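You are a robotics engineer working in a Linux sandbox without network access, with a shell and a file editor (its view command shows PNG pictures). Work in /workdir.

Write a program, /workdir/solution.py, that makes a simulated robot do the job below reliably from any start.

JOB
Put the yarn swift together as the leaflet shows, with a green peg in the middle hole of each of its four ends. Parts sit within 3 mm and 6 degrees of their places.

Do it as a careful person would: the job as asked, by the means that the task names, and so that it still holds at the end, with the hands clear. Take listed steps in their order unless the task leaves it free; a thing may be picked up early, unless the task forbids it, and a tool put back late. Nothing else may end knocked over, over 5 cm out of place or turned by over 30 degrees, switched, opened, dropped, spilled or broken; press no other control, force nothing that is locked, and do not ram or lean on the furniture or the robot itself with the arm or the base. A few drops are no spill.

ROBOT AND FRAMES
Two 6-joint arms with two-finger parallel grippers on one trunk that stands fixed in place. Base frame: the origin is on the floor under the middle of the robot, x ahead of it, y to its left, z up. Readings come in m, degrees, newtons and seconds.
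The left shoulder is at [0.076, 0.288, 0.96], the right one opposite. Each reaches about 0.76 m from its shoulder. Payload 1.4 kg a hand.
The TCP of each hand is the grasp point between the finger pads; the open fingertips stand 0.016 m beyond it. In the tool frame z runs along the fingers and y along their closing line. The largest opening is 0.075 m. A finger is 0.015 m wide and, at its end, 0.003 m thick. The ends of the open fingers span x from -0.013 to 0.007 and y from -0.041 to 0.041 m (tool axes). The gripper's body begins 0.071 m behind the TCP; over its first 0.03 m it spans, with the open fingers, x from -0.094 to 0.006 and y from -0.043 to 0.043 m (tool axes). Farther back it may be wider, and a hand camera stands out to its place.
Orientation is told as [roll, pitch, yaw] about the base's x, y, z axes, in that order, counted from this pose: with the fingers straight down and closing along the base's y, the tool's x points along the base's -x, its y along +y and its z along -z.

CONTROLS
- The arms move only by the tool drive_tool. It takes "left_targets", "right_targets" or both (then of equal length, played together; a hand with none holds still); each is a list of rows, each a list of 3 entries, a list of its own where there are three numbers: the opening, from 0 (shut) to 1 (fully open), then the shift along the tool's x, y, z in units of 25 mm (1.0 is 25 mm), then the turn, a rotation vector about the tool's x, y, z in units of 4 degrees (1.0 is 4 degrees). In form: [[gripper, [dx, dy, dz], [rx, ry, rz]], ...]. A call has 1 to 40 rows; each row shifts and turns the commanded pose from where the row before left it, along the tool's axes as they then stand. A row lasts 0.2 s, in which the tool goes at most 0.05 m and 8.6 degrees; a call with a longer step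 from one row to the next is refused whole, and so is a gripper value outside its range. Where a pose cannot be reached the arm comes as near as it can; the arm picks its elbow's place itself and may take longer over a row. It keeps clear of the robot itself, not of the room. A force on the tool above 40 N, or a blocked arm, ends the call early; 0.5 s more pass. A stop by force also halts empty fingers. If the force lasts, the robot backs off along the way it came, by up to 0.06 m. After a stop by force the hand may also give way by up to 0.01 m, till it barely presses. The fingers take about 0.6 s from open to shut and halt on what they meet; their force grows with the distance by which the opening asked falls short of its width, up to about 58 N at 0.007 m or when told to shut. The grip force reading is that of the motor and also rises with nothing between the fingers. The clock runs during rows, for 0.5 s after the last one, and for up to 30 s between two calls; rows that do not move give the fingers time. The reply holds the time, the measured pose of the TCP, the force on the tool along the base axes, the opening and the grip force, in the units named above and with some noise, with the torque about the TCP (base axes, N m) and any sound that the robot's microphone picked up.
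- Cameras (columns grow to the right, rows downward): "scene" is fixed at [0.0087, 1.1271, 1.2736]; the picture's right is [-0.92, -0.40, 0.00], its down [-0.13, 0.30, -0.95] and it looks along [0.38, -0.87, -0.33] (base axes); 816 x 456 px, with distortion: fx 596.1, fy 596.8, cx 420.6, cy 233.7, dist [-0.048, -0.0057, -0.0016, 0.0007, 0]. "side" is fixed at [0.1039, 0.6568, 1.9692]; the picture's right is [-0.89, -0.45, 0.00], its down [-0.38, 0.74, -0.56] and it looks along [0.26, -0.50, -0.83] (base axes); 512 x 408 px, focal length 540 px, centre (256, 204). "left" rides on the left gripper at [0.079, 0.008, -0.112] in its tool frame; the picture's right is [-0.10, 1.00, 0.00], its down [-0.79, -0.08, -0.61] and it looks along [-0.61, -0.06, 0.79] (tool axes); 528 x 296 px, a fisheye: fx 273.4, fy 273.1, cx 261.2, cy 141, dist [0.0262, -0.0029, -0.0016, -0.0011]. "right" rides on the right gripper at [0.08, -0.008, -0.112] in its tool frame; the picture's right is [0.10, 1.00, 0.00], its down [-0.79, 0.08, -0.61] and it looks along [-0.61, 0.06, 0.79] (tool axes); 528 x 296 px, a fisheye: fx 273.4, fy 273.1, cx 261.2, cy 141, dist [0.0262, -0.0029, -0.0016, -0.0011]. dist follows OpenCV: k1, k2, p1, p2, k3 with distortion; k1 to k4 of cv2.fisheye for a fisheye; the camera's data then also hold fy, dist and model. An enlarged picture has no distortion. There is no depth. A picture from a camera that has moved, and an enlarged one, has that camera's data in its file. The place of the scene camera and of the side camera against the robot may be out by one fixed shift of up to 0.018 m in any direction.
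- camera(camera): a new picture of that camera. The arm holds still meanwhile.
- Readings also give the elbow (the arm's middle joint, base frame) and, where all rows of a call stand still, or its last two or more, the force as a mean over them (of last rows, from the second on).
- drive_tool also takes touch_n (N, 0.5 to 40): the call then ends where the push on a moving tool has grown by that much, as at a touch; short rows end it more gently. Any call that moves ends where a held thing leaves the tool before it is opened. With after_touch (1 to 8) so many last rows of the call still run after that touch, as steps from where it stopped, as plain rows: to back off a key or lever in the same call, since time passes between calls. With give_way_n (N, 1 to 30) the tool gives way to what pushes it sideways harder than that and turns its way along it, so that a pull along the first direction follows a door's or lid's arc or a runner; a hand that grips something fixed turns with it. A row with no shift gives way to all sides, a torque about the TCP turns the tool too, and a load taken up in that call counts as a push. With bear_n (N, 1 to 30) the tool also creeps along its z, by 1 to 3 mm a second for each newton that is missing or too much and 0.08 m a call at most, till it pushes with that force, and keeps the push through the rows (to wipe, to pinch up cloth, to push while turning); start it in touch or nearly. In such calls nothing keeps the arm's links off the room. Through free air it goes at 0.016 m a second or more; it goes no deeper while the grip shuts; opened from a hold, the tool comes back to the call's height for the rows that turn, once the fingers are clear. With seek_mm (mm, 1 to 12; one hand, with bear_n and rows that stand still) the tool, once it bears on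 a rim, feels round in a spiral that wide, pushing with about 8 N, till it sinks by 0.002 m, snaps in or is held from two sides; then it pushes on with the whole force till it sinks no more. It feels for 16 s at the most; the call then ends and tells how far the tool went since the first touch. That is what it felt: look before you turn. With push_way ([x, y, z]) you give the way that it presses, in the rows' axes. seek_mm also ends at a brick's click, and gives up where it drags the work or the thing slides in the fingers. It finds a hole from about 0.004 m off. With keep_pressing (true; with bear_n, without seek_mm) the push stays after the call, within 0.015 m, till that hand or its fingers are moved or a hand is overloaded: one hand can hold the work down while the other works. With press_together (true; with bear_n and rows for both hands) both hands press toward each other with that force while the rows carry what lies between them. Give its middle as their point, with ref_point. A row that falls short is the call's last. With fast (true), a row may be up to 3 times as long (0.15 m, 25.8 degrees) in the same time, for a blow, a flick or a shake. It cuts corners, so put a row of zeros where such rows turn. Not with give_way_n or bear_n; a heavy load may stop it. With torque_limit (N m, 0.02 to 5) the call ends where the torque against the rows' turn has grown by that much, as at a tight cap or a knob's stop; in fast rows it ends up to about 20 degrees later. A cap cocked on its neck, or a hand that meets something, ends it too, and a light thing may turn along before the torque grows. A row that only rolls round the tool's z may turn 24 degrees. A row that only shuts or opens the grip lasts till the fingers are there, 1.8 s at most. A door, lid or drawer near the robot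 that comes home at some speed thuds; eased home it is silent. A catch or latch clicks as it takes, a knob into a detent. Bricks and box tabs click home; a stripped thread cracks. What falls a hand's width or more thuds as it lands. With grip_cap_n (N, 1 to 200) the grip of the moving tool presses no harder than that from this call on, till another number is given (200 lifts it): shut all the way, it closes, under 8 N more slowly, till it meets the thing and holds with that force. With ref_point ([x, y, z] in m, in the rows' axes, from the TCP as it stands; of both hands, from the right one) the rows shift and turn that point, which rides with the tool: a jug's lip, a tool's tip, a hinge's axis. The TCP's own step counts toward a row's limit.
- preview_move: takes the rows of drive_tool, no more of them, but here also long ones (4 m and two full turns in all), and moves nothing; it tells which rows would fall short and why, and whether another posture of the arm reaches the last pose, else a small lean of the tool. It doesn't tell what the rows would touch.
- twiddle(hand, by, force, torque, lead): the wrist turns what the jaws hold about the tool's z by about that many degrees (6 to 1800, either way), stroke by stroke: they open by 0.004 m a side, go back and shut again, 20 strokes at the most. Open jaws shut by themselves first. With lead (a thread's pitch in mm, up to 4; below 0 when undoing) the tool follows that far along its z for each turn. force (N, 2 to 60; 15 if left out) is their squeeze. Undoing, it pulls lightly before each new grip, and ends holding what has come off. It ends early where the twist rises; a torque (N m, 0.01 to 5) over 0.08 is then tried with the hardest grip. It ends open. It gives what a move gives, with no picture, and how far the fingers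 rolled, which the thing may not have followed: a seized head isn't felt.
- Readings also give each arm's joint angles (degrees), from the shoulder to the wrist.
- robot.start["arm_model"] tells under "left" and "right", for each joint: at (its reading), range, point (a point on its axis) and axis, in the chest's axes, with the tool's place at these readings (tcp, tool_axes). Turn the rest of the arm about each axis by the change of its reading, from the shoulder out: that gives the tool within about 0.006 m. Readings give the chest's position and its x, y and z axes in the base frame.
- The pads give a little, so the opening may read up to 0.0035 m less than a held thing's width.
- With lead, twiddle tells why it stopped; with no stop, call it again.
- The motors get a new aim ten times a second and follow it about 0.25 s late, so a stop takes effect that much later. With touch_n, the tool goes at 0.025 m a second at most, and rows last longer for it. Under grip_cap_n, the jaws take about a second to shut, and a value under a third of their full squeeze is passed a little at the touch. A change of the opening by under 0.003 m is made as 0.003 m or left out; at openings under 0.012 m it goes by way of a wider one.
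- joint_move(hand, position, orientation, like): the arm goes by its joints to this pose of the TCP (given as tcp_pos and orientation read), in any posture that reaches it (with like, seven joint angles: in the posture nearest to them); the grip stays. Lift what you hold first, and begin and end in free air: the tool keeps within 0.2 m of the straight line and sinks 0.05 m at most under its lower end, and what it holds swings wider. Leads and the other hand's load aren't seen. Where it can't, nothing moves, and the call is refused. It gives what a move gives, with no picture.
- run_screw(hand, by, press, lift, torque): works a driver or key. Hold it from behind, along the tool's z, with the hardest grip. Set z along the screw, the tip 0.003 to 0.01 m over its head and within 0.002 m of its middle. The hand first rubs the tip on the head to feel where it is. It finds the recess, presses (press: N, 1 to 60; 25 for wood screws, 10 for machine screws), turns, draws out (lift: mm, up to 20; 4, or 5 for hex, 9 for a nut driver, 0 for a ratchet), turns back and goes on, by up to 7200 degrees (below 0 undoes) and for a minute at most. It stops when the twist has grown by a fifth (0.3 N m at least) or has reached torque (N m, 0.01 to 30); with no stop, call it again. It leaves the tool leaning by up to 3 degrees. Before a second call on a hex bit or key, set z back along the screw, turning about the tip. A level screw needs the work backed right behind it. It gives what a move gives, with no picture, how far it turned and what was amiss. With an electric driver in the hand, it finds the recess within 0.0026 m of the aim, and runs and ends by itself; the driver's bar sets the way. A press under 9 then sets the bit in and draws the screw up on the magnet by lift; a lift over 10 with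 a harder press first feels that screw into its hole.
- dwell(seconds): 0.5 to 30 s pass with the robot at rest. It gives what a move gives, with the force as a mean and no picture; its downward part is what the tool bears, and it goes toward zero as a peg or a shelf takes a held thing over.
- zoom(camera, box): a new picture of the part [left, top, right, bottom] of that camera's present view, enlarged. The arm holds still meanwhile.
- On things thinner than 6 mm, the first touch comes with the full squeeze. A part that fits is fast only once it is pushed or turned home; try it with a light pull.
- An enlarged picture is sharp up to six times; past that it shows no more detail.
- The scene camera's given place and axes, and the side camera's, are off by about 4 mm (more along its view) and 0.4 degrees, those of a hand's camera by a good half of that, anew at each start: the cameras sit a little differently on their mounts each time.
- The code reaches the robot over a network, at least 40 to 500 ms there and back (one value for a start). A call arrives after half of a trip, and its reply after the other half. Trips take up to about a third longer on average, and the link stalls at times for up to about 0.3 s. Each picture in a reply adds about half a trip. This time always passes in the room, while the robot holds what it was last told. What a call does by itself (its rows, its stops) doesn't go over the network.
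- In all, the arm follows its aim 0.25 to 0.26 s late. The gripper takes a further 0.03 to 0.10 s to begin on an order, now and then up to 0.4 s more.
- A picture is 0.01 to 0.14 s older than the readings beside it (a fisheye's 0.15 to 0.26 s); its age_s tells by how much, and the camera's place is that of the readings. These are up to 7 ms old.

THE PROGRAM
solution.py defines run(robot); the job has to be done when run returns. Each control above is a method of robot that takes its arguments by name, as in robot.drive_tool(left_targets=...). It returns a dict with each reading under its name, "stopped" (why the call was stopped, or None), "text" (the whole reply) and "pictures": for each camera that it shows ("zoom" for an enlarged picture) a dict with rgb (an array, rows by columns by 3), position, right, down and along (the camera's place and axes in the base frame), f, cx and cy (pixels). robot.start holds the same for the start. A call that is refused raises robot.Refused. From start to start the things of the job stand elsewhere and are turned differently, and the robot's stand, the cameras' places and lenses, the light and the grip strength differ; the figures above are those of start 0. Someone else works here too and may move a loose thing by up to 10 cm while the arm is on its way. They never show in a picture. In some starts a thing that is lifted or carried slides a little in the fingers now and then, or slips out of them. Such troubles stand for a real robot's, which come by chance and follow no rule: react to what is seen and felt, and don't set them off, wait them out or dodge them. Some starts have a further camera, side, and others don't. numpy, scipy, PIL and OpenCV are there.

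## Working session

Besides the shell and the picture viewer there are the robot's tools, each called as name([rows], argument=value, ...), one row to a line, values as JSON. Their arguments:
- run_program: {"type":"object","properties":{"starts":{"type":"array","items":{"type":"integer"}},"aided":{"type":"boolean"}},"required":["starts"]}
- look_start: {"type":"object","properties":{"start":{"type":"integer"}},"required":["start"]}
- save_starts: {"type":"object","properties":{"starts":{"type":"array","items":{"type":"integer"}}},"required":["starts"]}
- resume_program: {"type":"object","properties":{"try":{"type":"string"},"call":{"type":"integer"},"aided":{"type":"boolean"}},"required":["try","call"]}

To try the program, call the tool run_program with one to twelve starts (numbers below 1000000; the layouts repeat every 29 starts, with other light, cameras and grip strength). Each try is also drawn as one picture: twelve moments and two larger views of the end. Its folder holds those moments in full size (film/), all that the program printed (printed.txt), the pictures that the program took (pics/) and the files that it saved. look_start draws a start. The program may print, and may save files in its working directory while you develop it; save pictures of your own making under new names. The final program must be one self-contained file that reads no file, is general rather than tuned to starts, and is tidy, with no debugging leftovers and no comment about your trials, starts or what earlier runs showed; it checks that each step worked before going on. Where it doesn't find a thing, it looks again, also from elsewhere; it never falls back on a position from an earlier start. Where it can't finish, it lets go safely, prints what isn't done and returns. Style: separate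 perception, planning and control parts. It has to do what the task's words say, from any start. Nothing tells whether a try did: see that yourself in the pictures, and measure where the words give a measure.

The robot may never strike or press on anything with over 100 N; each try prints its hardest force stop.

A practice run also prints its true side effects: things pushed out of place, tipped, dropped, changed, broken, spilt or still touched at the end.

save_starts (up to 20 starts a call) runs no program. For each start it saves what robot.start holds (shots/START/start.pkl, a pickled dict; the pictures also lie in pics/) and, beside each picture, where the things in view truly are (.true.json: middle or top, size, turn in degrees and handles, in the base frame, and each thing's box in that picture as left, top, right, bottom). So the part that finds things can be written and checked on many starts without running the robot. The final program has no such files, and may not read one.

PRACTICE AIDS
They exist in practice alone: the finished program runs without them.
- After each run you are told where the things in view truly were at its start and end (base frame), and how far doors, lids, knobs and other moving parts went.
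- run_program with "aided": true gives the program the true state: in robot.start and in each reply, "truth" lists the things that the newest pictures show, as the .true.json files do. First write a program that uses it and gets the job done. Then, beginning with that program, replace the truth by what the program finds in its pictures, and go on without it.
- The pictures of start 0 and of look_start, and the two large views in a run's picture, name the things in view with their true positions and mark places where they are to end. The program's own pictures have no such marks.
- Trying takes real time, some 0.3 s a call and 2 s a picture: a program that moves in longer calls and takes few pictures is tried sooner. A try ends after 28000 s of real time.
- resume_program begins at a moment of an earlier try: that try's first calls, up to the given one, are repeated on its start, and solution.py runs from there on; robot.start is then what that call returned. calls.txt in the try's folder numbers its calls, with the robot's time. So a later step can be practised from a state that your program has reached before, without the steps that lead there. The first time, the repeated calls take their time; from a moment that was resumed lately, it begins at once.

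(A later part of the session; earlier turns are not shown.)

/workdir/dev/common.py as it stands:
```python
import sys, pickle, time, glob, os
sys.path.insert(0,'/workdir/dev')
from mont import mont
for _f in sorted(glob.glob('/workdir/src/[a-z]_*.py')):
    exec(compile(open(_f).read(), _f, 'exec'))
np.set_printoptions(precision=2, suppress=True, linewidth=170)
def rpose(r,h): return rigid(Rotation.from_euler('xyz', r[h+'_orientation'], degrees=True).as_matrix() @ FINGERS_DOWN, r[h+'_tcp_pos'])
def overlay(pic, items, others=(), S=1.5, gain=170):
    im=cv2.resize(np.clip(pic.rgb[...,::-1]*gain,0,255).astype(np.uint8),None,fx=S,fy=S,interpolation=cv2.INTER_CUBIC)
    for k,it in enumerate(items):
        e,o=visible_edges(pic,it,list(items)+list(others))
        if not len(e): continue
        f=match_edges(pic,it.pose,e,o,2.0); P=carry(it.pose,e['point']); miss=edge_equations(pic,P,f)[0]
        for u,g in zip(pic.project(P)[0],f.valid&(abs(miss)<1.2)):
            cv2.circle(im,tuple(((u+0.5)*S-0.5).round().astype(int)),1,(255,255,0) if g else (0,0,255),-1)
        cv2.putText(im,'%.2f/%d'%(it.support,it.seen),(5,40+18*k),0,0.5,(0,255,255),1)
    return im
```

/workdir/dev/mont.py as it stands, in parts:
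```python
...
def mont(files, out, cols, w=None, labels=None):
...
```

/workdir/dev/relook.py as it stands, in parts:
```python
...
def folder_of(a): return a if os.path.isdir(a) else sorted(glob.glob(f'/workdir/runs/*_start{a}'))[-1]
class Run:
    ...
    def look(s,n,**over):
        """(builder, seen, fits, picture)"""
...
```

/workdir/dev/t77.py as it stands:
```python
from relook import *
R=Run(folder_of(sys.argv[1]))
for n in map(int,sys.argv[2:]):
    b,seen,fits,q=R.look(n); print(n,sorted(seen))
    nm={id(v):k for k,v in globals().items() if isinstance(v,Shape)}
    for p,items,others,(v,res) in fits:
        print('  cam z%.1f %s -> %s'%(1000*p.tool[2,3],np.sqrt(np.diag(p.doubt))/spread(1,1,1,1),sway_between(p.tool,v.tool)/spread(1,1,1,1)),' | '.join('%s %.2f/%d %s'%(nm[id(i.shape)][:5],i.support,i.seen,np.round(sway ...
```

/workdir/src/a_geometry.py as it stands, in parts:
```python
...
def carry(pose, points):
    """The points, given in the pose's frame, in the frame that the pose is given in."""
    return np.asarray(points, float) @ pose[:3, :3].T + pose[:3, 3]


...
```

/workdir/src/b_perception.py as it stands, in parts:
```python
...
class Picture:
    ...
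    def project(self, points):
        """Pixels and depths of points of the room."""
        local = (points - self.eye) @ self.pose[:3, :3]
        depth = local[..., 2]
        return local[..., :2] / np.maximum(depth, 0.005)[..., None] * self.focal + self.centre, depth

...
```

```bash
cd /workdir/dev; grep -A1 "jaw soft" ../runs/054_start105/trace.txt | tail -2 | cut -c1-150; grep -A1 "jaw soft" ../runs/054_start92/trace.txt | sed -n 4,5p | cut -c1-150;  python3 t77.py 105 462 | cut -c1-200 | head -30; python3 relook.py s105 462 s92 368
```

```text
     jaw soft -> 14.6
  #391 l p399 p480 ft99 lo98 up97 W[3 -1] h-1.9 m[4.0 -0.3] l5.2 t0.0 above-1.4 hand[4.4 0.0 0.2][-0.2 -5.3 0.2] dt[0.05 0.02]
     jaw soft -> 14.5
  #341 l ba96 p380 ft92 lo96 up96 W[3 -0] h-2.1 m[6.2 -0.1] l5.3 t0.0 above-2.2 hand[5.1 -0.1 -0.3][-0.1 -5.3 0.0] dt[-0.07 0.08]
462 ['cross foot', 'fourth peg', 'lower arm', 'third peg', 'upper arm']
  cam z838.2 [3.1  3.04 0.61 0.22 0.17 0.36] -> [0. 0. 0. 0. 0. 0.] PEG 0.80/99 [-0.4  0.2  0.2  0.3  0.5  0. ]
  cam z838.2 [3.1  3.04 0.61 0.22 0.17 0.36] -> [0. 0. 0. 0. 0. 0.] PEG 0.80/99 [-0.5  0.2  0.3  0.3  0.6 -0. ]
  cam z838.2 [3.1  3.04 0.61 0.22 0.17 0.36] -> [0. 0. 0. 0. 0. 0.] PEG 0.80/100 [-0.9 -2.5 -0.7 -0.5 -0.3 -0. ]
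  cam z838.2 [3.1  3.04 0.61 0.22 0.17 0.36] -> [-0.44  0.26  0.11  0.    0.02 -0.01] SEATE 1.00/216 [ 0.6  0.5  0.  -0.1 -0.3  0. ] | PEG 0.80/100 [-0.5  0.3  0.1  0.  -0.  -0. ] | BASE 0.51/78 [-0.2
  cam z838.2 [3.1  3.04 0.61 0.22 0.17 0.36] -> [-0.45  0.11  0.03 -0.02  0.01 -0.03] SEATE 1.00/216 [ 0.6  0.4 -0.  -0.1 -0.3 -0. ] | PEG 0.80/100 [-0.5  0.1  0.   0.  -0.  -0. ] | FOOT 1.00/65 [-0.3
462 ['cross foot', 'fourth peg', 'lower arm', 'third peg', 'upper arm'] 5 0.80/99 | 0.80/99 | 0.80/100 | 1.00/216 0.80/100 0.51/78 1.00/65 1.00/187 1.00/236 0.00/6 | 1.00/216 0.80/100 1.00/65 1.00/187 1.00/235
368 ['base', 'cross foot', 'lower arm', 'third peg', 'upper arm'] 5 0.79/106 | 0.79/106 | 0.79/106 | 0.95/104 0.79/106 1.00/29 0.94/210 0.97/247 0.00/6 | 0.93/104 0.79/106 1.00/29 0.94/210 0.97/247
```

View /workdir/dev/m1.png

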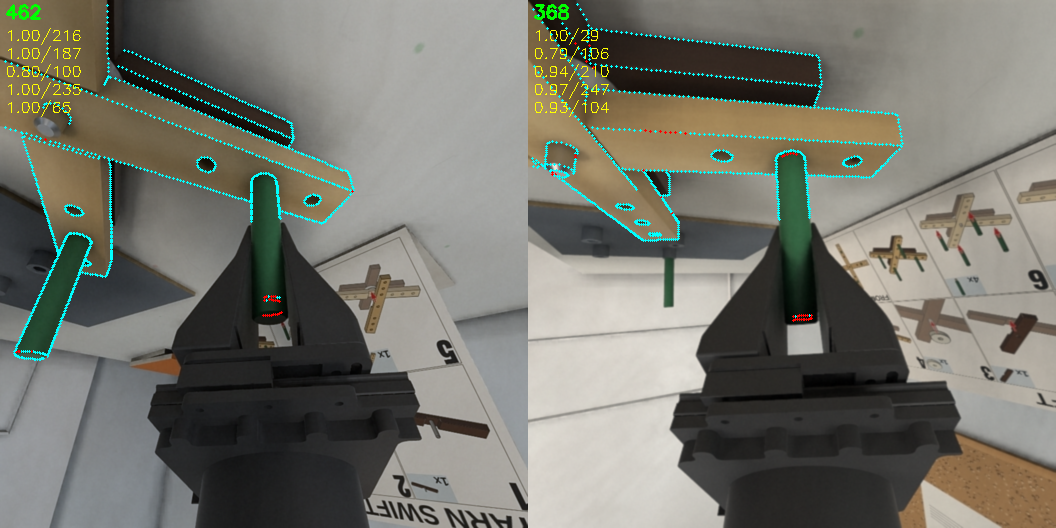

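```bash
cd /workdir/dev; python3 t77.py 105 391 | cut -c60-200 | head -14;  python3 t77.py 92 341 | cut -c60-200 | head -14; cat > t81.py <<'E'
from relook import *
ims=[]
for s,n in ((105,391),(92,341)):
    R=Run(folder_of(str(s))); b,seen,fits,q=R.look(n)
    p,items,others,(v,res)=fits[0]
    for pic,its in ((p,items),(v,res)):
        im=overlay(pic,its,others,S=4,gain=400); c=pic.project(carry(its[0].pose,[(0,0,0.055)]))[0][0]*4
        x,y=int(c[0]),int(c[1]); ims.append(im[y-400:y+360,x-190:x+190])
mont(ims,'/workdir/dev/m1.png',4)
E
python3 t81.py
```

```text
'upper arm']
. -0. -0. -0.] PEG 0.27/104 [-0.1  0.3  0.1  0.4  0.   0. ]
. -0. -0. -0.] PEG 0.27/106 [ 0.5 -0.1 -0.6 -0.  -0.7  0. ]
. -0. -0. -0.] PEG 0.27/106 [-0.7 -2.3 -0.6 -0.1 -0.7  0. ]
. -0. -0. -0.] PEG 0.27/104 [ 1.2  2.5  0.2  0.6 -0.   0. ]
. -0. -0. -0.] PEG 0.26/162 [-1.7  2.2 -0.1  1.9  2.  -0. ]
. -0. -0. -0.] PEG 0.08/153 [ 0.8  0.7  2.2  0.1 -0.2  0. ]
. -0. -0. -0.] PEG 0.30/74 [ 0.1  0.2  0.8  0.3 -0.   0. ]
. -0. -0. -0.] PEG 0.30/73 [ 0.1  0.1  0.4  0.1 -0.1  0. ]
. -0. -0. -0.] PEG 0.26/103 [ 1.5 -0.6  1.9 -0.4 -1.4 -0. ]
. -0. -0. -0.] PEG 0.27/74 [ 0.6 -0.1 -0.3 -0.2 -0.6 -0. ]
. -0. -0. -0.] PEG 0.27/74 [ 0.7 -0.2 -0.4 -0.2 -0.7 -0. ]
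. -0. -0. -0.] PEG 0.80/99 [ 0.8 -0.6  1.2 -0.5 -0.9  0. ]
5  0.05  0.01 -0.    0.  ] SEATE 1.00/217 [-0.3 -0.2 -0.   0.  -0.2 -0. ] | PEG 0.80/99 [0.2 0.5 0.1 0.  0.  0. ] | BASE 0.44/78 [-0.1 -0.3 -
 arm']
.  0. -0.  0.] PEG 0.28/109 [ 0.5  0.3  0.1  0.1 -0.2 -0. ]
.  0. -0.  0.] PEG 0.80/105 [ 3.  -4.4  1.3 -4.7 -2.7 -0. ]
.  0. -0.  0.] PEG 0.44/113 [-2.2  0.2 -1.7  1.1  0.4 -0. ]
1 -0.18  0.07  0.06  0.01] BASE 0.96/104 [-0.  -0.4 -0.  -0.  -0.   0. ] | PEG 0.80/105 [ 0.  -0.2 -0.2 -0.1 -0.   0. ] | FOOT 0.92/29 [-0.4 
5 -0.18  0.07  0.06  0.01] BASE 0.96/104 [-0.1 -0.4  0.  -0.  -0.   0. ] | PEG 0.80/105 [-0.  -0.3 -0.2 -0.1 -0.   0. ] | FOOT 0.92/29 [-0.5 
```

View /workdir/dev/m1.png

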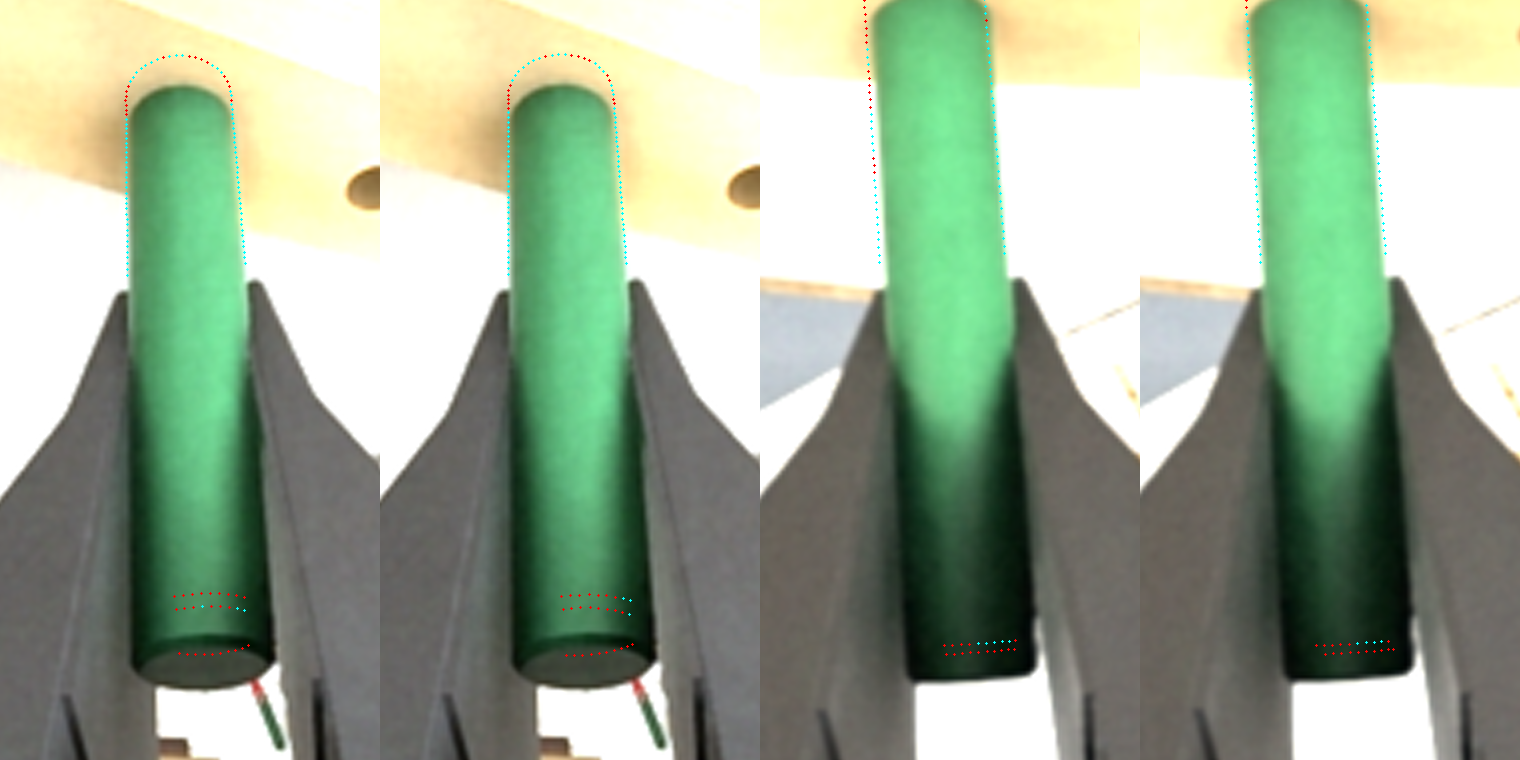

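```bash
cd /workdir; ls; wc -l src/*.py; cat build.sh; ls runs | tail -15
```

```text
bak
build.sh
dev
pics
runs
shots
solution.py
src
start0
summ.py
   433 src/a_geometry.py
   806 src/b_perception.py
   327 src/c_planning.py
   147 src/d_control.py
   702 src/e_job.py
  2415 total
#!/bin/sh
# build.sh [final]
cd /workdir; cat src/[a-z]_*.py > solution.py
[ "$1" = final ] || cat dev/z_debug.py >> solution.py
python3 -c "import ast;ast.parse(open('/workdir/solution.py').read())"
051_start101
052_start87
053_start103
054_start101
054_start105
054_start116
054_start117
054_start118
054_start119
054_start120
054_start121
054_start122
054_start123
054_start87
054_start92
```

```bash
cd /workdir; cat src/e_job.py | sed -n 1,420p
```

```text
SURVEY_POINTS = [(0.45, 0.3), (0.45, 0.03), (0.58, 0.32), (0.72, 0.4), (0.6, 0.05), (0.36, 0.28), (0.33, 0.03)]


class Unfinished(Exception):
    """The job cannot be taken any further."""


@dataclass
class Load:
    """What the working hand holds."""
    name: str
    plan: Transfer
    pose: np.ndarray    # in the tool frame
    origin: np.ndarray  # where it was taken from
    slopes: dict = field(default_factory=dict)  # of the swift's arms, as this hand saw them before it touched them


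class Workplace:
    """The two hands, what they know of the table, and their ways of moving and looking about."""

    def __init__(self, robot):
        self.hands = {side: Hand(robot, side) for side in SIDES}
        self.arms = [hand.arm for hand in self.hands.values()]
        self.scene = Scene()
        self.reckoning = Reckoning(self.arms, self.scene)
        self.hand = None    # the hand at work
        self.load = None

    def travel(self, goal):
        hand, load, points = self.hand, self.load, np.zeros((0, 3))
        if load:
            points = carry(load.pose, self.scene.things[load.name].shape.edges["point"][::3])
        obstacles = self.scene.obstacles(load and load.name)
        return hand.move(*plan_route(hand.arm, hand.pose, goal, hand.opening, points, obstacles))

    def park(self):
        if self.hand:
            self.travel(rest_pose(self.hand.side))
        self.hand = None

    def use(self, side):
        if self.hand is not self.hands[side]:
            self.park()
            self.hand = self.hands[side]
        return self.hand

    def look(self, view=WIDE_VIEW, unsure=(), missing=(), swift_lost=False, far=False):
        """Takes a picture, updates the scene and the arms' models; returns the names seen.

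        Unless it looks far, it leaves out distant things that were once seen from nearer.
        """
        scene, hand, load = self.scene, self.hand, self.load
        picture = hand.picture(self.reckoning, view)
        if load:
            shape = scene.things[load.name].shape
            doubt = spread((0.4, 1), 0.5, (0.7, 1.5), 0.7 if shape.boxes else 0.01)
            scene.things[load.name] = Item(shape, picture.tool @ load.pose, doubt, True, inverse(load.pose)[:3, 3])
        sighting = Sighting(picture, scene)
        if swift_lost:
            sighting.find_swift()
        new = [name for name in missing if sighting.discover(name)]
        scene.things.update(sighting.items)
        limit = FARTHEST_VIEW if far else NEAR_VIEW
        near = [name for name, item in scene.things.items() if name not in BOARDS and not item.held
                and picture.remoteness(item.place) < max(limit, 1.2 * item.remoteness)]
        if scene.built and np.hypot(*(hand.pose - scene.swift)[:2, 3]) < ARM_LENGTH / 2:
            near += scene.built
        guesses = {name: scene.expected(name) for name in scene.things if name in new + near or load and name == load.name}
        for name in unsure:
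            guess = scene.expected(name)
            guesses[name] = replace(guess, spread=spread(3, 3, 3, 3 if guess.shape.boxes else 0.01))
        for name in [*new, *unsure]:
            if name not in scene.built:
                self.reckoning.forget(name)
        sighting.recognise(guesses, unsure)
        self.reckoning.learn(hand.arm, hand.read, sighting.picture.tool, sighting.items, guesses)
        motion = hand.pose @ inverse(sighting.picture.tool)
        scene.update({name: item.moved(motion) for name, item in sighting.items.items()}, unsure)
        if load and load.name in sighting.items:
            load.pose = inverse(hand.pose) @ scene.things[load.name].pose
        return set(sighting.items)

    def missing(self):
        return [name for name in SHAPES if name not in self.scene.things]

    def survey(self, least=0):
        """Looks the table over with both hands until every thing is found."""
        views = itertools.product((0, 35, -35), SURVEY_POINTS, ("right", "left"))
        for count, (swing, (x, y), side) in enumerate(views):
            if count >= least and not self.missing():
                return
            hand = self.use(side)
            self.travel(overview(hand.arm, (x, y * SIDES[side]), swing))
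            self.look(missing=self.missing(), far=True)
        raise Unfinished("could not find the " + ", ".join(self.missing()))

    def lose(self, name, place):
        self.scene.built.pop(name, None)
        self.scene.things.pop(name)
        self.scene.lost[name] = place

    def search(self, name):
        """Looks for a thing that is no longer where it was: nearby first, then all over."""
        place = self.scene.lost[name]
        hand = self.use(min(SIDES, key=lambda side: np.linalg.norm(place - ARM_ROOT[side])))
        for swing in (0, 40, -40):
            self.travel(overview(hand.arm, place, swing))
            if name in self.look(missing=[name], far=True):
                return
        self.survey()

    def views_of_swift(self, unsure=()):
        """Looks at the swift from side after side, even if it was shifted or its arms have spun; yields the names seen."""
        scene = self.scene
        wanted = [name for name in (*FEET, *ARMS) if name in scene.built and name not in unsure]
        for swing in (0, 35, -35, 65, -65):
            self.travel(overview(self.hand.arm, scene.swift[:3, 3], swing))
            for swift_lost in (False, True):
                before = scene.swift, scene.spin
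                seen = self.look(unsure=unsure, swift_lost=swift_lost, far=True)
                if wanted[-1] in seen and len(seen & set(wanted)) >= min(2, len(wanted)):
                    yield seen
                    break
                scene.swift, scene.spin = before
                scene.arrange(scene.built)

    def search_swift(self):
        if not any(self.views_of_swift()):
            raise Unfinished("could not find the swift")


# ======================================================================================
# The job
# ======================================================================================

@dataclass(eq=False)
class Step:
    """A part and where it belongs."""
    name: str
    place: np.ndarray   # the part's final pose, in the frame of its host
    host: str           # the part that it goes into; None for the swift's axis or the table
    gate: float         # its height over that place where it meets the pin or the hole
    handles: tuple = ()     # the steps whose pegs the other hand can hold the arms by; first that of the same arm


@dataclass
class Misfit:
    """How a part stands to its seat."""
    height: float
    miss: np.ndarray    # of its leading end from the seat's axis, along the room's x and y
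    lean: float
    twist: float

    @classmethod
    def of(cls, item, seat):
        local = inverse(seat) @ item.pose
        end = carry(local, (0, 0, -TENON_LENGTH * (item.shape is PEG))) * (1, 1, 0)
        return cls(local[2, 3], (seat[:3, :3] @ end)[:2], lean_of(local),
                   abs(wrap(yaw_of(local), 180)) if item.shape.boxes else 0.0)


class Builder(Workplace):
    """Takes the parts one by one and fits them."""

    def __init__(self, robot):
        super().__init__(robot)
        self.helper = None  # while the other hand steadies the swift: that hand, its load and the load's step

    def seat(self, step):
        """The part's place on its host as that was last seen."""
        return (self.scene.things[step.host].pose if step.host else self.scene.swift) @ step.place

    @staticmethod
    def hosts(step):
        """The parts that show where the seat is."""
        return {step.host} if step.host else set(FEET)

    def level_seat(self, step, turned=0.0):
        """The part's place with the swift at rest, and its arms turned on by this much."""
        swift = self.scene.swift
        rest = self.scene.place_of(step.host) if step.host else swift
        return swift @ turn("z", turned) @ inverse(swift) @ rest @ step.place

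    def seats(self, step):
        """Where the hand has to bring the part: a peg also turns the arms back square."""
        return [self.level_seat(step, turned) for turned in (0.0, -self.scene.spin)[:1 + (step.name in PEGS)]]

    def steadied(self, step, takes):
        """How a peg can be fitted while the arms are held by another one: the transfer, its step and its hold; or None."""
        scene = self.scene
        for handle in step.handles:
            plans = handle.name in scene.built and plan_steadied(
                self.arms, takes, self.level_seat(step), scene.things[handle.name], scene.besides(step.name, handle.name))
            if plans:
                return plans[0], handle, plans[1]
        return None

    def tool_at(self, seat, height):
        """The tool pose that holds the load this high over the seat."""
        return raised(seat, height) @ turn("z", self.load.plan.seat_spin) @ inverse(self.load.pose)

    # ---- taking and letting go

    def spot_again(self, name):
        """Makes sure that a thing is still where the hand is going."""
        if name not in self.look():
            self.hand.move(raised(self.hand.pose, 0.03))
            if name in self.scene.built:
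                raise SwiftLost("the swift is not where it was")
            self.lose(name, self.scene.things[name].place)
            raise Mishap(f"the {name} is not where it was")

    def reach_for(self, name, plan, exactly):
        """Brings the open fingers round the part, looking before every step."""
        hand, grip, things = self.use(plan.arm.side), plan.grip, self.scene.things
        self.scene.reorient(name, plan.spin)
        clear, lined_up = grip.depth + 0.012, False
        hand.set_opening(grip.opening)
        self.travel(raised(things[name].pose @ grip.tool, clear + 0.04))
        for count in range(16):
            if lined_up:
                self.look()     # from this low the part may be hard to make out
            else:
                self.spot_again(name)
            grasp = things[name].pose @ grip.tool
            off = (hand.pose - grasp)[:3, 3]
            aside, angle = np.hypot(*off[:2]), apart(hand.pose, grasp)[1]
            centred = abs(off @ grasp[:3, 1]) < 0.0007 and abs(hand.pose - grasp)[2, 1] < np.radians(0.8)
            if np.linalg.norm(off) < 0.0018 + 0.0002 * count and angle < 2 + 0.1 * count:
                if centred or not exactly or count > 9:
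                    return
            if aside > 0.015 and off[2] < clear - 0.005:
                hand.nudge(raised(hand.pose, clear - off[2]))
            lined_up = off[2] < clear + 0.01 and aside < 0.0045 and angle < 4
            hand.nudge(raised(grasp, 0.0 if lined_up else clear))
        raise Mishap(f"the hand did not get to the {name}")

    def take(self, step, plan):
        """Grips a part, and lifts it unless it is on the pin or in its hole already."""
        name, scene, started = step.name, self.scene, self.is_started(step)
        self.reach_for(name, plan, exactly=started)
        hand, item = self.hand, scene.things[name]
        if started and not item.shape.boxes:
            plan = replace(plan, seat_spin=yaw_of(inverse(self.seat(step)) @ item.pose))
        load = Load(name, plan, inverse(hand.pose) @ item.pose, item.pose, scene.slopes())
        if started:
            hand.shut_softly()
        else:
            hand.set_opening(0.0)
        if abs(hand.opening - plan.grip.width) > 0.005:
            hand.set_opening(plan.grip.opening)
            raise Mishap(f"the fingers did not close on the {name}")
        self.load = load
        scene.built.pop(name, None)
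        if item.shape is SEATED_PEG:
            scene.things[name] = replace(item, shape=PEG)
            if item.place[2] < TABLE + SOCKET_TOP + 0.005:
                scene.sockets.append(Item(SOCKET, item.pose))
        if not started:
            hand.move(raised(hand.pose, 0.04), pace=0.008)
        if name in self.watch_load():
            offset = carry(load.pose, plan.grip.tool[:3, 3])[1]
            hand.recentre(offset)
            load.pose = shift(y=-offset) @ load.pose

    def holds(self):
        return self.hand.opening > self.load.plan.grip.width - 0.008

    def watch_load(self, view=WIDE_VIEW):
        """Looks at the held part and what is around it; returns the names seen."""
        if not self.holds():
            raise Mishap(f"the {self.load.name} has slipped out")
        return self.look(view)

    def let_go(self):
        hand, name, grip, things = self.hand, self.load.name, self.load.plan.grip, self.scene.things
        shape, pose = things[name].shape, hand.pose @ self.load.pose
        things[name] = Item(SEATED_PEG if shape is PEG and lean_of(pose) < 45 else shape, pose)
        self.load = None
        hand.set_opening(grip.opening)
        hand.move(raised(hand.pose, grip.depth + 0.04), pace=0.012)

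    def leave_in_place(self, step):
        self.let_go()
        self.scene.built[step.name] = self.scene.built.get(step.host, np.eye(4)) @ step.place

    def put_back(self):
        self.load.plan = replace(self.load.plan, seat_spin=0.0)
        self.set_down(self.load.origin)

    def set_down(self, place):
        """Sets the held part on the table, lets go of it and sees where it has come to rest."""
        name = self.load.name
        self.travel(self.tool_at(place, 0.03))
        for _ in range(6):
            self.watch_load()
            height = self.scene.things[name].place[2] - place[2, 3]
            if height < 0.0015:
                break
            self.hand.nudge(self.tool_at(place, 0.004 if height > 0.015 else -0.002))
        self.let_go()
        if name not in self.look(unsure=[name]):
            self.lose(name, place[:3, 3])

    def drag(self, name, plan):
        """Draws a flat part nearer with the shut fingertips."""
        hand, things = self.use(plan.arm.side), self.scene.things

        def touch(height):
            return shift(*things[name].place + height * UP) @ plan.tool

        hand.set_opening(0.0)
        self.travel(touch(0.06))
        for height in (0.02, 0.006, 0.005):
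            self.look()
            hand.nudge(touch(height))
        hand.nudge(touch(-0.007))
        hand.nudge(shift(*plan.way) @ touch(-0.007), touching=True)
        hand.move(raised(hand.pose, 0.05), pace=0.012)
        hand.set_opening(FULL_OPENING)
        self.lose(name, things[name].place + plan.way)

    def fetch(self, step):
        """Takes a part for fitting or, if it lies badly for that, brings it to lie better."""
        name, scene, seats, started = step.name, self.scene, self.seats(step), self.is_started(step)
        scene.settle(name)
        takes = ways_to_take(self.arms, scene.things[name], scene.besides(name), fitting=False)
        plans = not started and self.steadied(step, takes)
        plan = plans[0] if plans else plan_transfer(takes, seats, scene.besides(name))
        if not started and (not plan or plan.cost > CLASH):
            if scene.things[name].remoteness > NEAR_VIEW and name not in scene.lost:
                return self.lose(name, scene.things[name].place)    # so that it is looked at from nearer
            relay = plan_relay(self.arms, scene, name, takes, seats)
            if relay:
                self.take(step, relay[1])
                return self.set_down(relay[0])
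        if plan:
            return self.take(step, plan)
        drag = plan_drag(self.arms, scene, name)
        if not drag:
            raise Unfinished(f"the {name} is out of reach")
        self.drag(name, drag)

    # ---- fitting

    def measure(self, step, close=True):
        """The held part's misfit, from one picture that shows both the part and its seat."""
        view = WIDE_VIEW
        if close and step.name in PEGS:
            around = carry(self.seat(step), corners((-0.04, -0.04, 0), (0.04, 0.04, 0)))
            view = self.hand.view_of(np.r_[around, carry(self.hand.pose @ self.load.pose, [(0, 0, PEG_LENGTH + 0.005)])])
        for view in (view, WIDE_VIEW):
            seen = self.watch_load(view)
            if step.name in seen and seen & self.hosts(step):
                return Misfit.of(self.scene.things[step.name], self.seat(step))
        if step.name in seen:
            raise SwiftLost("the swift is not where it was")
        raise Mishap(f"the {step.name} cannot be made out between the fingers")

    def carry_over(self, step):
        """Brings the held peg over its place, higher than the seated ones."""
        if not self.travel(self.tool_at(self.level_seat(step), step.gate + PEG_LENGTH + 0.015)):
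            raise Mishap(f"the hand did not get over the {step.name}'s place")

    def steady(self, step, handle, plan):
        """Has the other hand hold a seated peg.

        An arm tips at a light touch, and as it springs back it shakes the loose pegs out.
        """
        worker, load = self.hand, self.load
        if worker.pose[1, 3] * SIDES[worker.side] < 0:    # it stands in the other arm's way
            self.carry_over(step)
        self.hand, self.load, self.scene.other_hand = self.hands[plan.arm.side], None, [Item(HAND, worker.pose)]
        try:
            self.take(handle, plan)
        finally:
            self.helper = self.hand, self.load, handle
            self.hand, self.load, self.scene.other_hand = worker, load, [Item(HAND, self.hand.pose)]

    def ease_off(self, step):
        """Moves a held peg in its hole until it hangs just clear of its arm and the arms lie as they did at rest.

        Arms that drop back level, even by half a degree, can shake the loose pegs out.
        """
        scene, load = self.scene, self.load
        for count in range(10):
            seen = self.look()
            tilt = sum((slope - load.slopes[name] for name, slope in scene.slopes().items() if name in seen), 0 * UP)
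            lift = Misfit.of(scene.things[step.name], self.seat(step)).height
            lift = np.clip(lift, 0.0, 0.01 if count < 6 else 0.0009)    # in the end, a peg that binds may stay high
            if np.linalg.norm(tilt) < np.radians(0.14 + 0.015 * count) and lift < 0.0018 + 0.0001 * count:
                return
            levelled = swayed(scene.things["disc"].place, np.r_[0, 0, 0, np.cross(UP, tilt)]) @ self.hand.pose
            self.hand.nudge(raised(levelled, 0.0009 - lift), pace=0.002)

    def dismiss_helper(self):
        """Has the other hand level the arm that it holds, let go and wait aside."""
        if not self.helper:
            return
        worker, load = self.hand, self.load
        (self.hand, self.load, handle), self.helper = self.helper, None
        self.scene.other_hand = [Item(HAND, worker.pose)]
        try:
            if self.load:
                self.ease_off(handle)
                self.leave_in_place(handle)
            else:
                self.hand.move(raised(self.hand.pose, 0.07), pace=0.012)
            self.park()
        finally:
            self.hand, self.load, self.scene.other_hand = worker, load, []

    def prepare(self, step):
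        """Plans anew for the held part, since the swift may have been moved; returns whether it is still held.

        It has the arm steadied where that can be done, and sets the part down if this grip will no longer do.
        """
        name, load, scene, seats = step.name, self.load, self.scene, self.seats(step)
        takes = [replace(load.plan, cost=0.0)]
        plans = self.steadied(step, takes)
```

```bash
cd /workdir; cat src/e_job.py | sed -n 420,710p
```

```text
        plans = self.steadied(step, takes)
        if plans:
            load.plan = plans[0]
            self.steady(step, *plans[1:])
            return True
        plan = plan_transfer(takes, seats, scene.besides(name))
        relay = (not plan or plan.cost > CLASH) and name not in PEGS and plan_relay(self.arms, scene, name, takes, seats)
        if relay:
            load.plan = relay[1]
            self.set_down(relay[0])
            return False
        if not plan:
            raise Unfinished(f"the {name}'s place is out of reach")
        load.plan = plan
        return True

    def approach(self, step):
        """Brings the held part near its seat, to where the camera has a free view of the pin or hole."""
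        load, scene = self.load, self.scene
        shape = scene.things[step.name].shape
        if step.name in PEGS:
            if not self.helper and set(PEGS) & set(scene.built):
                self.search_swift()
            self.carry_over(step)
            self.hand.nudge(self.tool_at(self.level_seat(step), step.gate + 0.025), pace=0.02)
            return self.measure(step, close=False)
        poses = [self.tool_at(self.seat(step), step.gate + 0.025) @ shift(y=aside)
                 for aside in ((0.04, -0.04) if step.gate else (0.0,))]
        self.travel(max(poses, key=lambda pose: min(self.hand.arm.margin(pose), 1000 * nearest_gap(
            carry(pose @ load.pose, shape.edges["point"]), scene.besides(step.name, *BOARDS, *scene.built)))))
        return self.measure(step)

    def hover(self, step, aim, misfit):
        """Brings the held part to rest just over its gate, with its leading end at the aim."""
        for count in range(20):
            height = misfit.height - step.gate
            off = np.linalg.norm(misfit.miss - aim)
            if 0.0015 < height < 0.007 and off < 0.0006 + 0.0001 * count and max(misfit.lean, misfit.twist) < 1.5:
                return
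            goal = max(0.0045, 0.25 * height, min(0.012, 0.5 * off))
            self.hand.nudge(shift(*aim) @ self.tool_at(self.level_seat(step), step.gate + goal), pace=0.013)
            misfit = self.measure(step)
        raise Mishap(f"the hand did not come to rest over the {step.name}'s place")

    def dive(self, step, aim):
        """Lowers the hovering part and coaxes it down the bevel; returns how it stands then."""
        push, goal, touching, stalled, last = aim, -0.004, False, 0, np.inf
        for _ in range(8):
            self.hand.nudge(shift(*push) @ self.tool_at(self.seat(step), step.gate + goal), pace=0.015, touching=touching)
            if stalled:
                self.hand.stir(0.001 + 0.0015 * stalled)
            misfit = self.measure(step)
            height, off = misfit.height - step.gate, misfit.miss - aim
            touching, on_flat = height < 0.0012, height > -0.0005
            stalled, last = (stalled + 1) * (touching and height > last - 0.0003), height
            if height < -0.0055 or on_flat and (stalled or np.linalg.norm(off) > 0.002) or stalled > 2:
                break
            push, goal = (push - off, height - 0.005) if touching else (aim, -0.004)
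        return misfit

    def thread(self, step, misfit):
        """Gets the held part started on the pin."""
        aim = np.zeros(2)
        for _ in range(10):
            self.hover(step, aim, misfit)
            misfit = self.dive(step, aim)
            height, off = misfit.height - step.gate, np.linalg.norm(misfit.miss)
            if height < -0.0055:
                return
            if -0.0005 < height < 0.0012:   # on the flat, so it is farther off than the bevel is wide
                aim = 0.7 * aim - 0.6 * unit(misfit.miss) * max(0.0, PIN_BEVEL + 0.0005 - off)
            self.hand.nudge(raised(self.hand.pose, 0.009 - min(height, 0.0)), touching=height < 0.0012)
            misfit = self.measure(step)
        raise Unfinished(f"the {step.name} would not go in")

    def sink(self, step):
        """Lowers the held part the rest of the way and presses it home."""
        height = Misfit.of(self.scene.things[step.name], self.seat(step)).height
        for _ in range(8):
            self.hand.nudge(self.tool_at(self.seat(step), max(height - 0.022, -0.003)), touching=True)
            if height < 0.019:
                self.hand.press(self.seat(step)[:3, 3], 3.5)
            height = self.measure(step).height
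            if height < 0.002:
                return

    def plug_in(self, step):
        """Lowers a peg into its hole by small steps, and turns the arms square with it if they are free.

        A tenon that binds tips the arm instead of sliding in. It is wiggled, and pressed once it is well in;
        the arm has to be level again before the fingers open.
        """
        scene, stalls, presses = self.scene, 0, 0
        for count in range(80):
            misfit = self.measure(step)
            above = Misfit.of(scene.things[step.name], self.level_seat(step)).height
            gap, tipped, askew = misfit.height - step.gate, misfit.height - above, scene.spin * (not self.helper)
            inside, home = gap < -0.005, misfit.height < 0.0022 + 0.0002 * presses
            if home and tipped < 0.0007 and (self.helper or tipped > -0.0012) and abs(askew) < 1.5:
                return
            stalls = (stalls + 1) * (tipped > 0.0009 and not home)
            if inside and stalls > 1:
                self.hand.press(self.seat(step)[:3, 3], min(3.5 + 1.5 * presses, 8.0))
                stalls, presses = 0, presses + 1
                continue
            lined_up = np.linalg.norm(misfit.miss) < (0.0007 + 0.00002 * count if gap > 0.0005 else 0.0015)
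            if gap > 0.0035 or gap > -0.0004 and not (lined_up and misfit.lean < 2):
                goal = step.gate + max(0.002, 0.25 * gap)
            elif stalls:
                goal = above if tipped < 0.002 else misfit.height - 0.0008
            elif gap > -0.002:
                goal = min(above, step.gate) - 0.0011
            elif home:
                goal = max(0.001, misfit.height - 0.0003)
            else:
                goal = max(0.001, above - 0.003)
            wiggle = (-1)**stalls * min(0.0005 * max(stalls - 1, 0), 0.002)
            seat = self.level_seat(step, -np.clip(askew, -5, 5) * inside) @ shift(wiggle)
            if inside:      # what is left of the miss is an error of sight
                seat = shift(*misfit.miss) @ seat
            self.hand.nudge(self.tool_at(seat, goal), pace=0.013 if gap > 0.0035 else 0.003)
        raise Mishap(f"the {step.name} would not go in")

    def deliver(self, step):
        """Fits the held part, lets go of it and checks that it sits."""
        name, started = step.name, self.is_started(step)
        if not step.gate:
            return self.set_down(self.seat(step))
        if not started and not self.prepare(step):
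            return
        misfit = None if started else self.approach(step)
        try:
            if name in PEGS:
                self.plug_in(step)
            else:
                if misfit:
                    self.thread(step, misfit)
                self.sink(step)
        except Mishap:
            if not self.is_started(step):   # once it is in, pulling it out again could upset the swift
                raise
        self.leave_in_place(step)
        self.dismiss_helper()
        self.inspect([step], self.look(unsure=[name]))

    def is_started(self, step):
        """Whether the part is on the pin or in its hole."""
        misfit = Misfit.of(self.scene.things[step.name], self.seat(step))
        return step.name in self.scene.built or (-0.004 < misfit.height < step.gate - 0.004
                                                 and np.linalg.norm(misfit.miss) < 0.005)

    def sits(self, step):
        item, seat = self.scene.things[step.name], self.seat(step)
        misfit = Misfit.of(item, seat)
        if not step.gate:
            return abs(misfit.height) < 0.004 and np.linalg.norm(misfit.miss) < 0.01 and misfit.lean < 3
        off, sight = item.place - seat[:3, 3], unit(item.place - (self.hand.pose @ self.hand.mount)[:3, 3])
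        return np.linalg.norm(off - 0.5 * (off @ sight) * sight) < 0.0027 and misfit.lean < 4.5

    def inspect(self, steps, seen=frozenset()):
        """Looks at parts that should be in place, unless they were just seen there; strikes off those that are not."""
        scene, astray = self.scene, {}

        def unproven(steps, seen):
            shown = [step for step in steps if step.name in seen and seen & self.hosts(step) - {step.name}]
            astray.update({step.name: scene.things[step.name] for step in shown})
            return [step for step in steps if step not in shown or not self.sits(step)]

        steps = unproven(steps, seen)
        if steps:
            self.hand.wait(3.0)
            for seen in itertools.islice(self.views_of_swift(unsure=[step.name for step in steps]), 3):
                steps = unproven(steps, seen)
                if not steps:
                    break
        for step in steps:
            self.lose(step.name, scene.things[step.name].place)
            if step.name in astray:
                scene.things[step.name] = astray[step.name]

    def recover(self):
        """After a mishap: notes a part that has left the fingers, and gets the hand clear."""
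        hand, load = self.hand, self.load
        if load and not self.holds():
            self.load = None
            self.lose(load.name, (hand.pose @ load.pose)[:3, 3])
            hand.set_opening(load.plan.grip.opening)
        hand.move(raised(hand.pose, max(0.0, TABLE + 0.16 - hand.pose[2, 3])), pace=0.012)
        self.dismiss_helper()

    def perform(self, step):
        """Goes on with a part from however things stand, until it is in its place."""
        name, scene, swift_lost = step.name, self.scene, False
        for attempt in range(12):
            if attempt == 4:
                step = replace(step, handles=())    # steadying the arm may be what fails
            try:
                if swift_lost:
                    if self.load and scene.things[name].shape.boxes:    # a bar in the hand would hide the swift
                        self.put_back()
                    self.search_swift()
                    swift_lost = False
                    if list(scene.built) == ["base"]:
                        self.set_base()
                if not self.load:
                    if name in self.missing():
                        self.search(name)
                    if name in scene.built or not step.gate and self.sits(step):
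                        return
                    self.fetch(step)
                if self.load:
                    self.deliver(step)
            except Mishap as mishap:
                print(f"Trying again: {mishap}.")
                swift_lost |= isinstance(mishap, SwiftLost)
                self.recover()
        raise Unfinished(f"the {name} does not sit in its place")

    # ---- the leaflet's steps

    def peg_steps(self):
        """The pegs, nearest first, each with its hole."""
        scene = self.scene
        holes = [(shift(way * PEG_HOLE, 0, BAR_HEIGHT / 2), arm) for arm in ARMS for way in (-1, 1)]
        pegs = sorted(PEGS, key=lambda name: np.linalg.norm(scene.things[name].place - scene.swift[:3, 3]))
        order = plan_pegs(self.arms, scene, pegs, [scene.place_of(arm) @ place for place, arm in holes])
        steps = {k: Step(name, *holes[k], TENON_LENGTH) for name, k in zip(pegs, order)}
        for k, step in steps.items():
            step.handles = tuple(steps[k ^ other] for other in (1, 2, 3))
        return list(steps.values())

    def set_base(self):
        """Brings the lone base to where there is room to build, and both arms can reach."""
        scene, site = self.scene, plan_site(self.arms, self.scene)
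        if site is not None:
            scene.swift, scene.built = site, {}
            self.perform(Step("base", np.eye(4), None, 0.0))
        base = scene.things["base"]
        scene.swift = level(*base.place[:2], TABLE + BAR_HEIGHT / 2, yaw_of(base.pose))
        scene.built["base"] = np.eye(4)

    def build(self):
        scene = self.scene
        if not scene.built:
            for side in SIDES:
                self.use(side)
            self.survey(least=4)
            self.set_base()
        self.perform(Step("cross foot", turn("z", 90), None, PIN_TOP))
        self.perform(Step("disc", shift(z=DISC_SEAT), None, PIN_TOP - BAR_HEIGHT / 2))
        self.perform(Step("lower arm", shift(z=ARM_SEAT), None, PIN_TOP - ARM_SEAT + BAR_HEIGHT / 2))
        self.perform(Step("upper arm", turn("z", 90), "lower arm", PIN_TOP - ARM_SEAT))
        steps = self.steps = getattr(self, "steps", None) or self.peg_steps()
        for _ in range(6):
            for step in steps:
                self.perform(step)
            self.inspect([step for step in steps if step.name in scene.built])
            if abs(scene.spin) > 3:
                scene.built.pop(steps[-1].name, None)
            if all(name in scene.built for name in PEGS):
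                return
        raise Unfinished("the pegs do not stay in their places")

    def withdraw(self):
        """Puts back whatever the hand still holds, and parks it."""
        if self.load:
            with contextlib.suppress(Mishap):
                self.put_back()
        self.dismiss_helper()
        self.park()


def run(robot):
    builder = Builder(robot)
    try:
        builder.build()
        print("The yarn swift is together.")
    except (Unfinished, Mishap, robot.Refused) as reason:
        print(f"Not finished: {reason}.")
    try:
        builder.withdraw()
    except (Mishap, robot.Refused) as reason:
        print(f"The hands are not parked: {reason}.")
```

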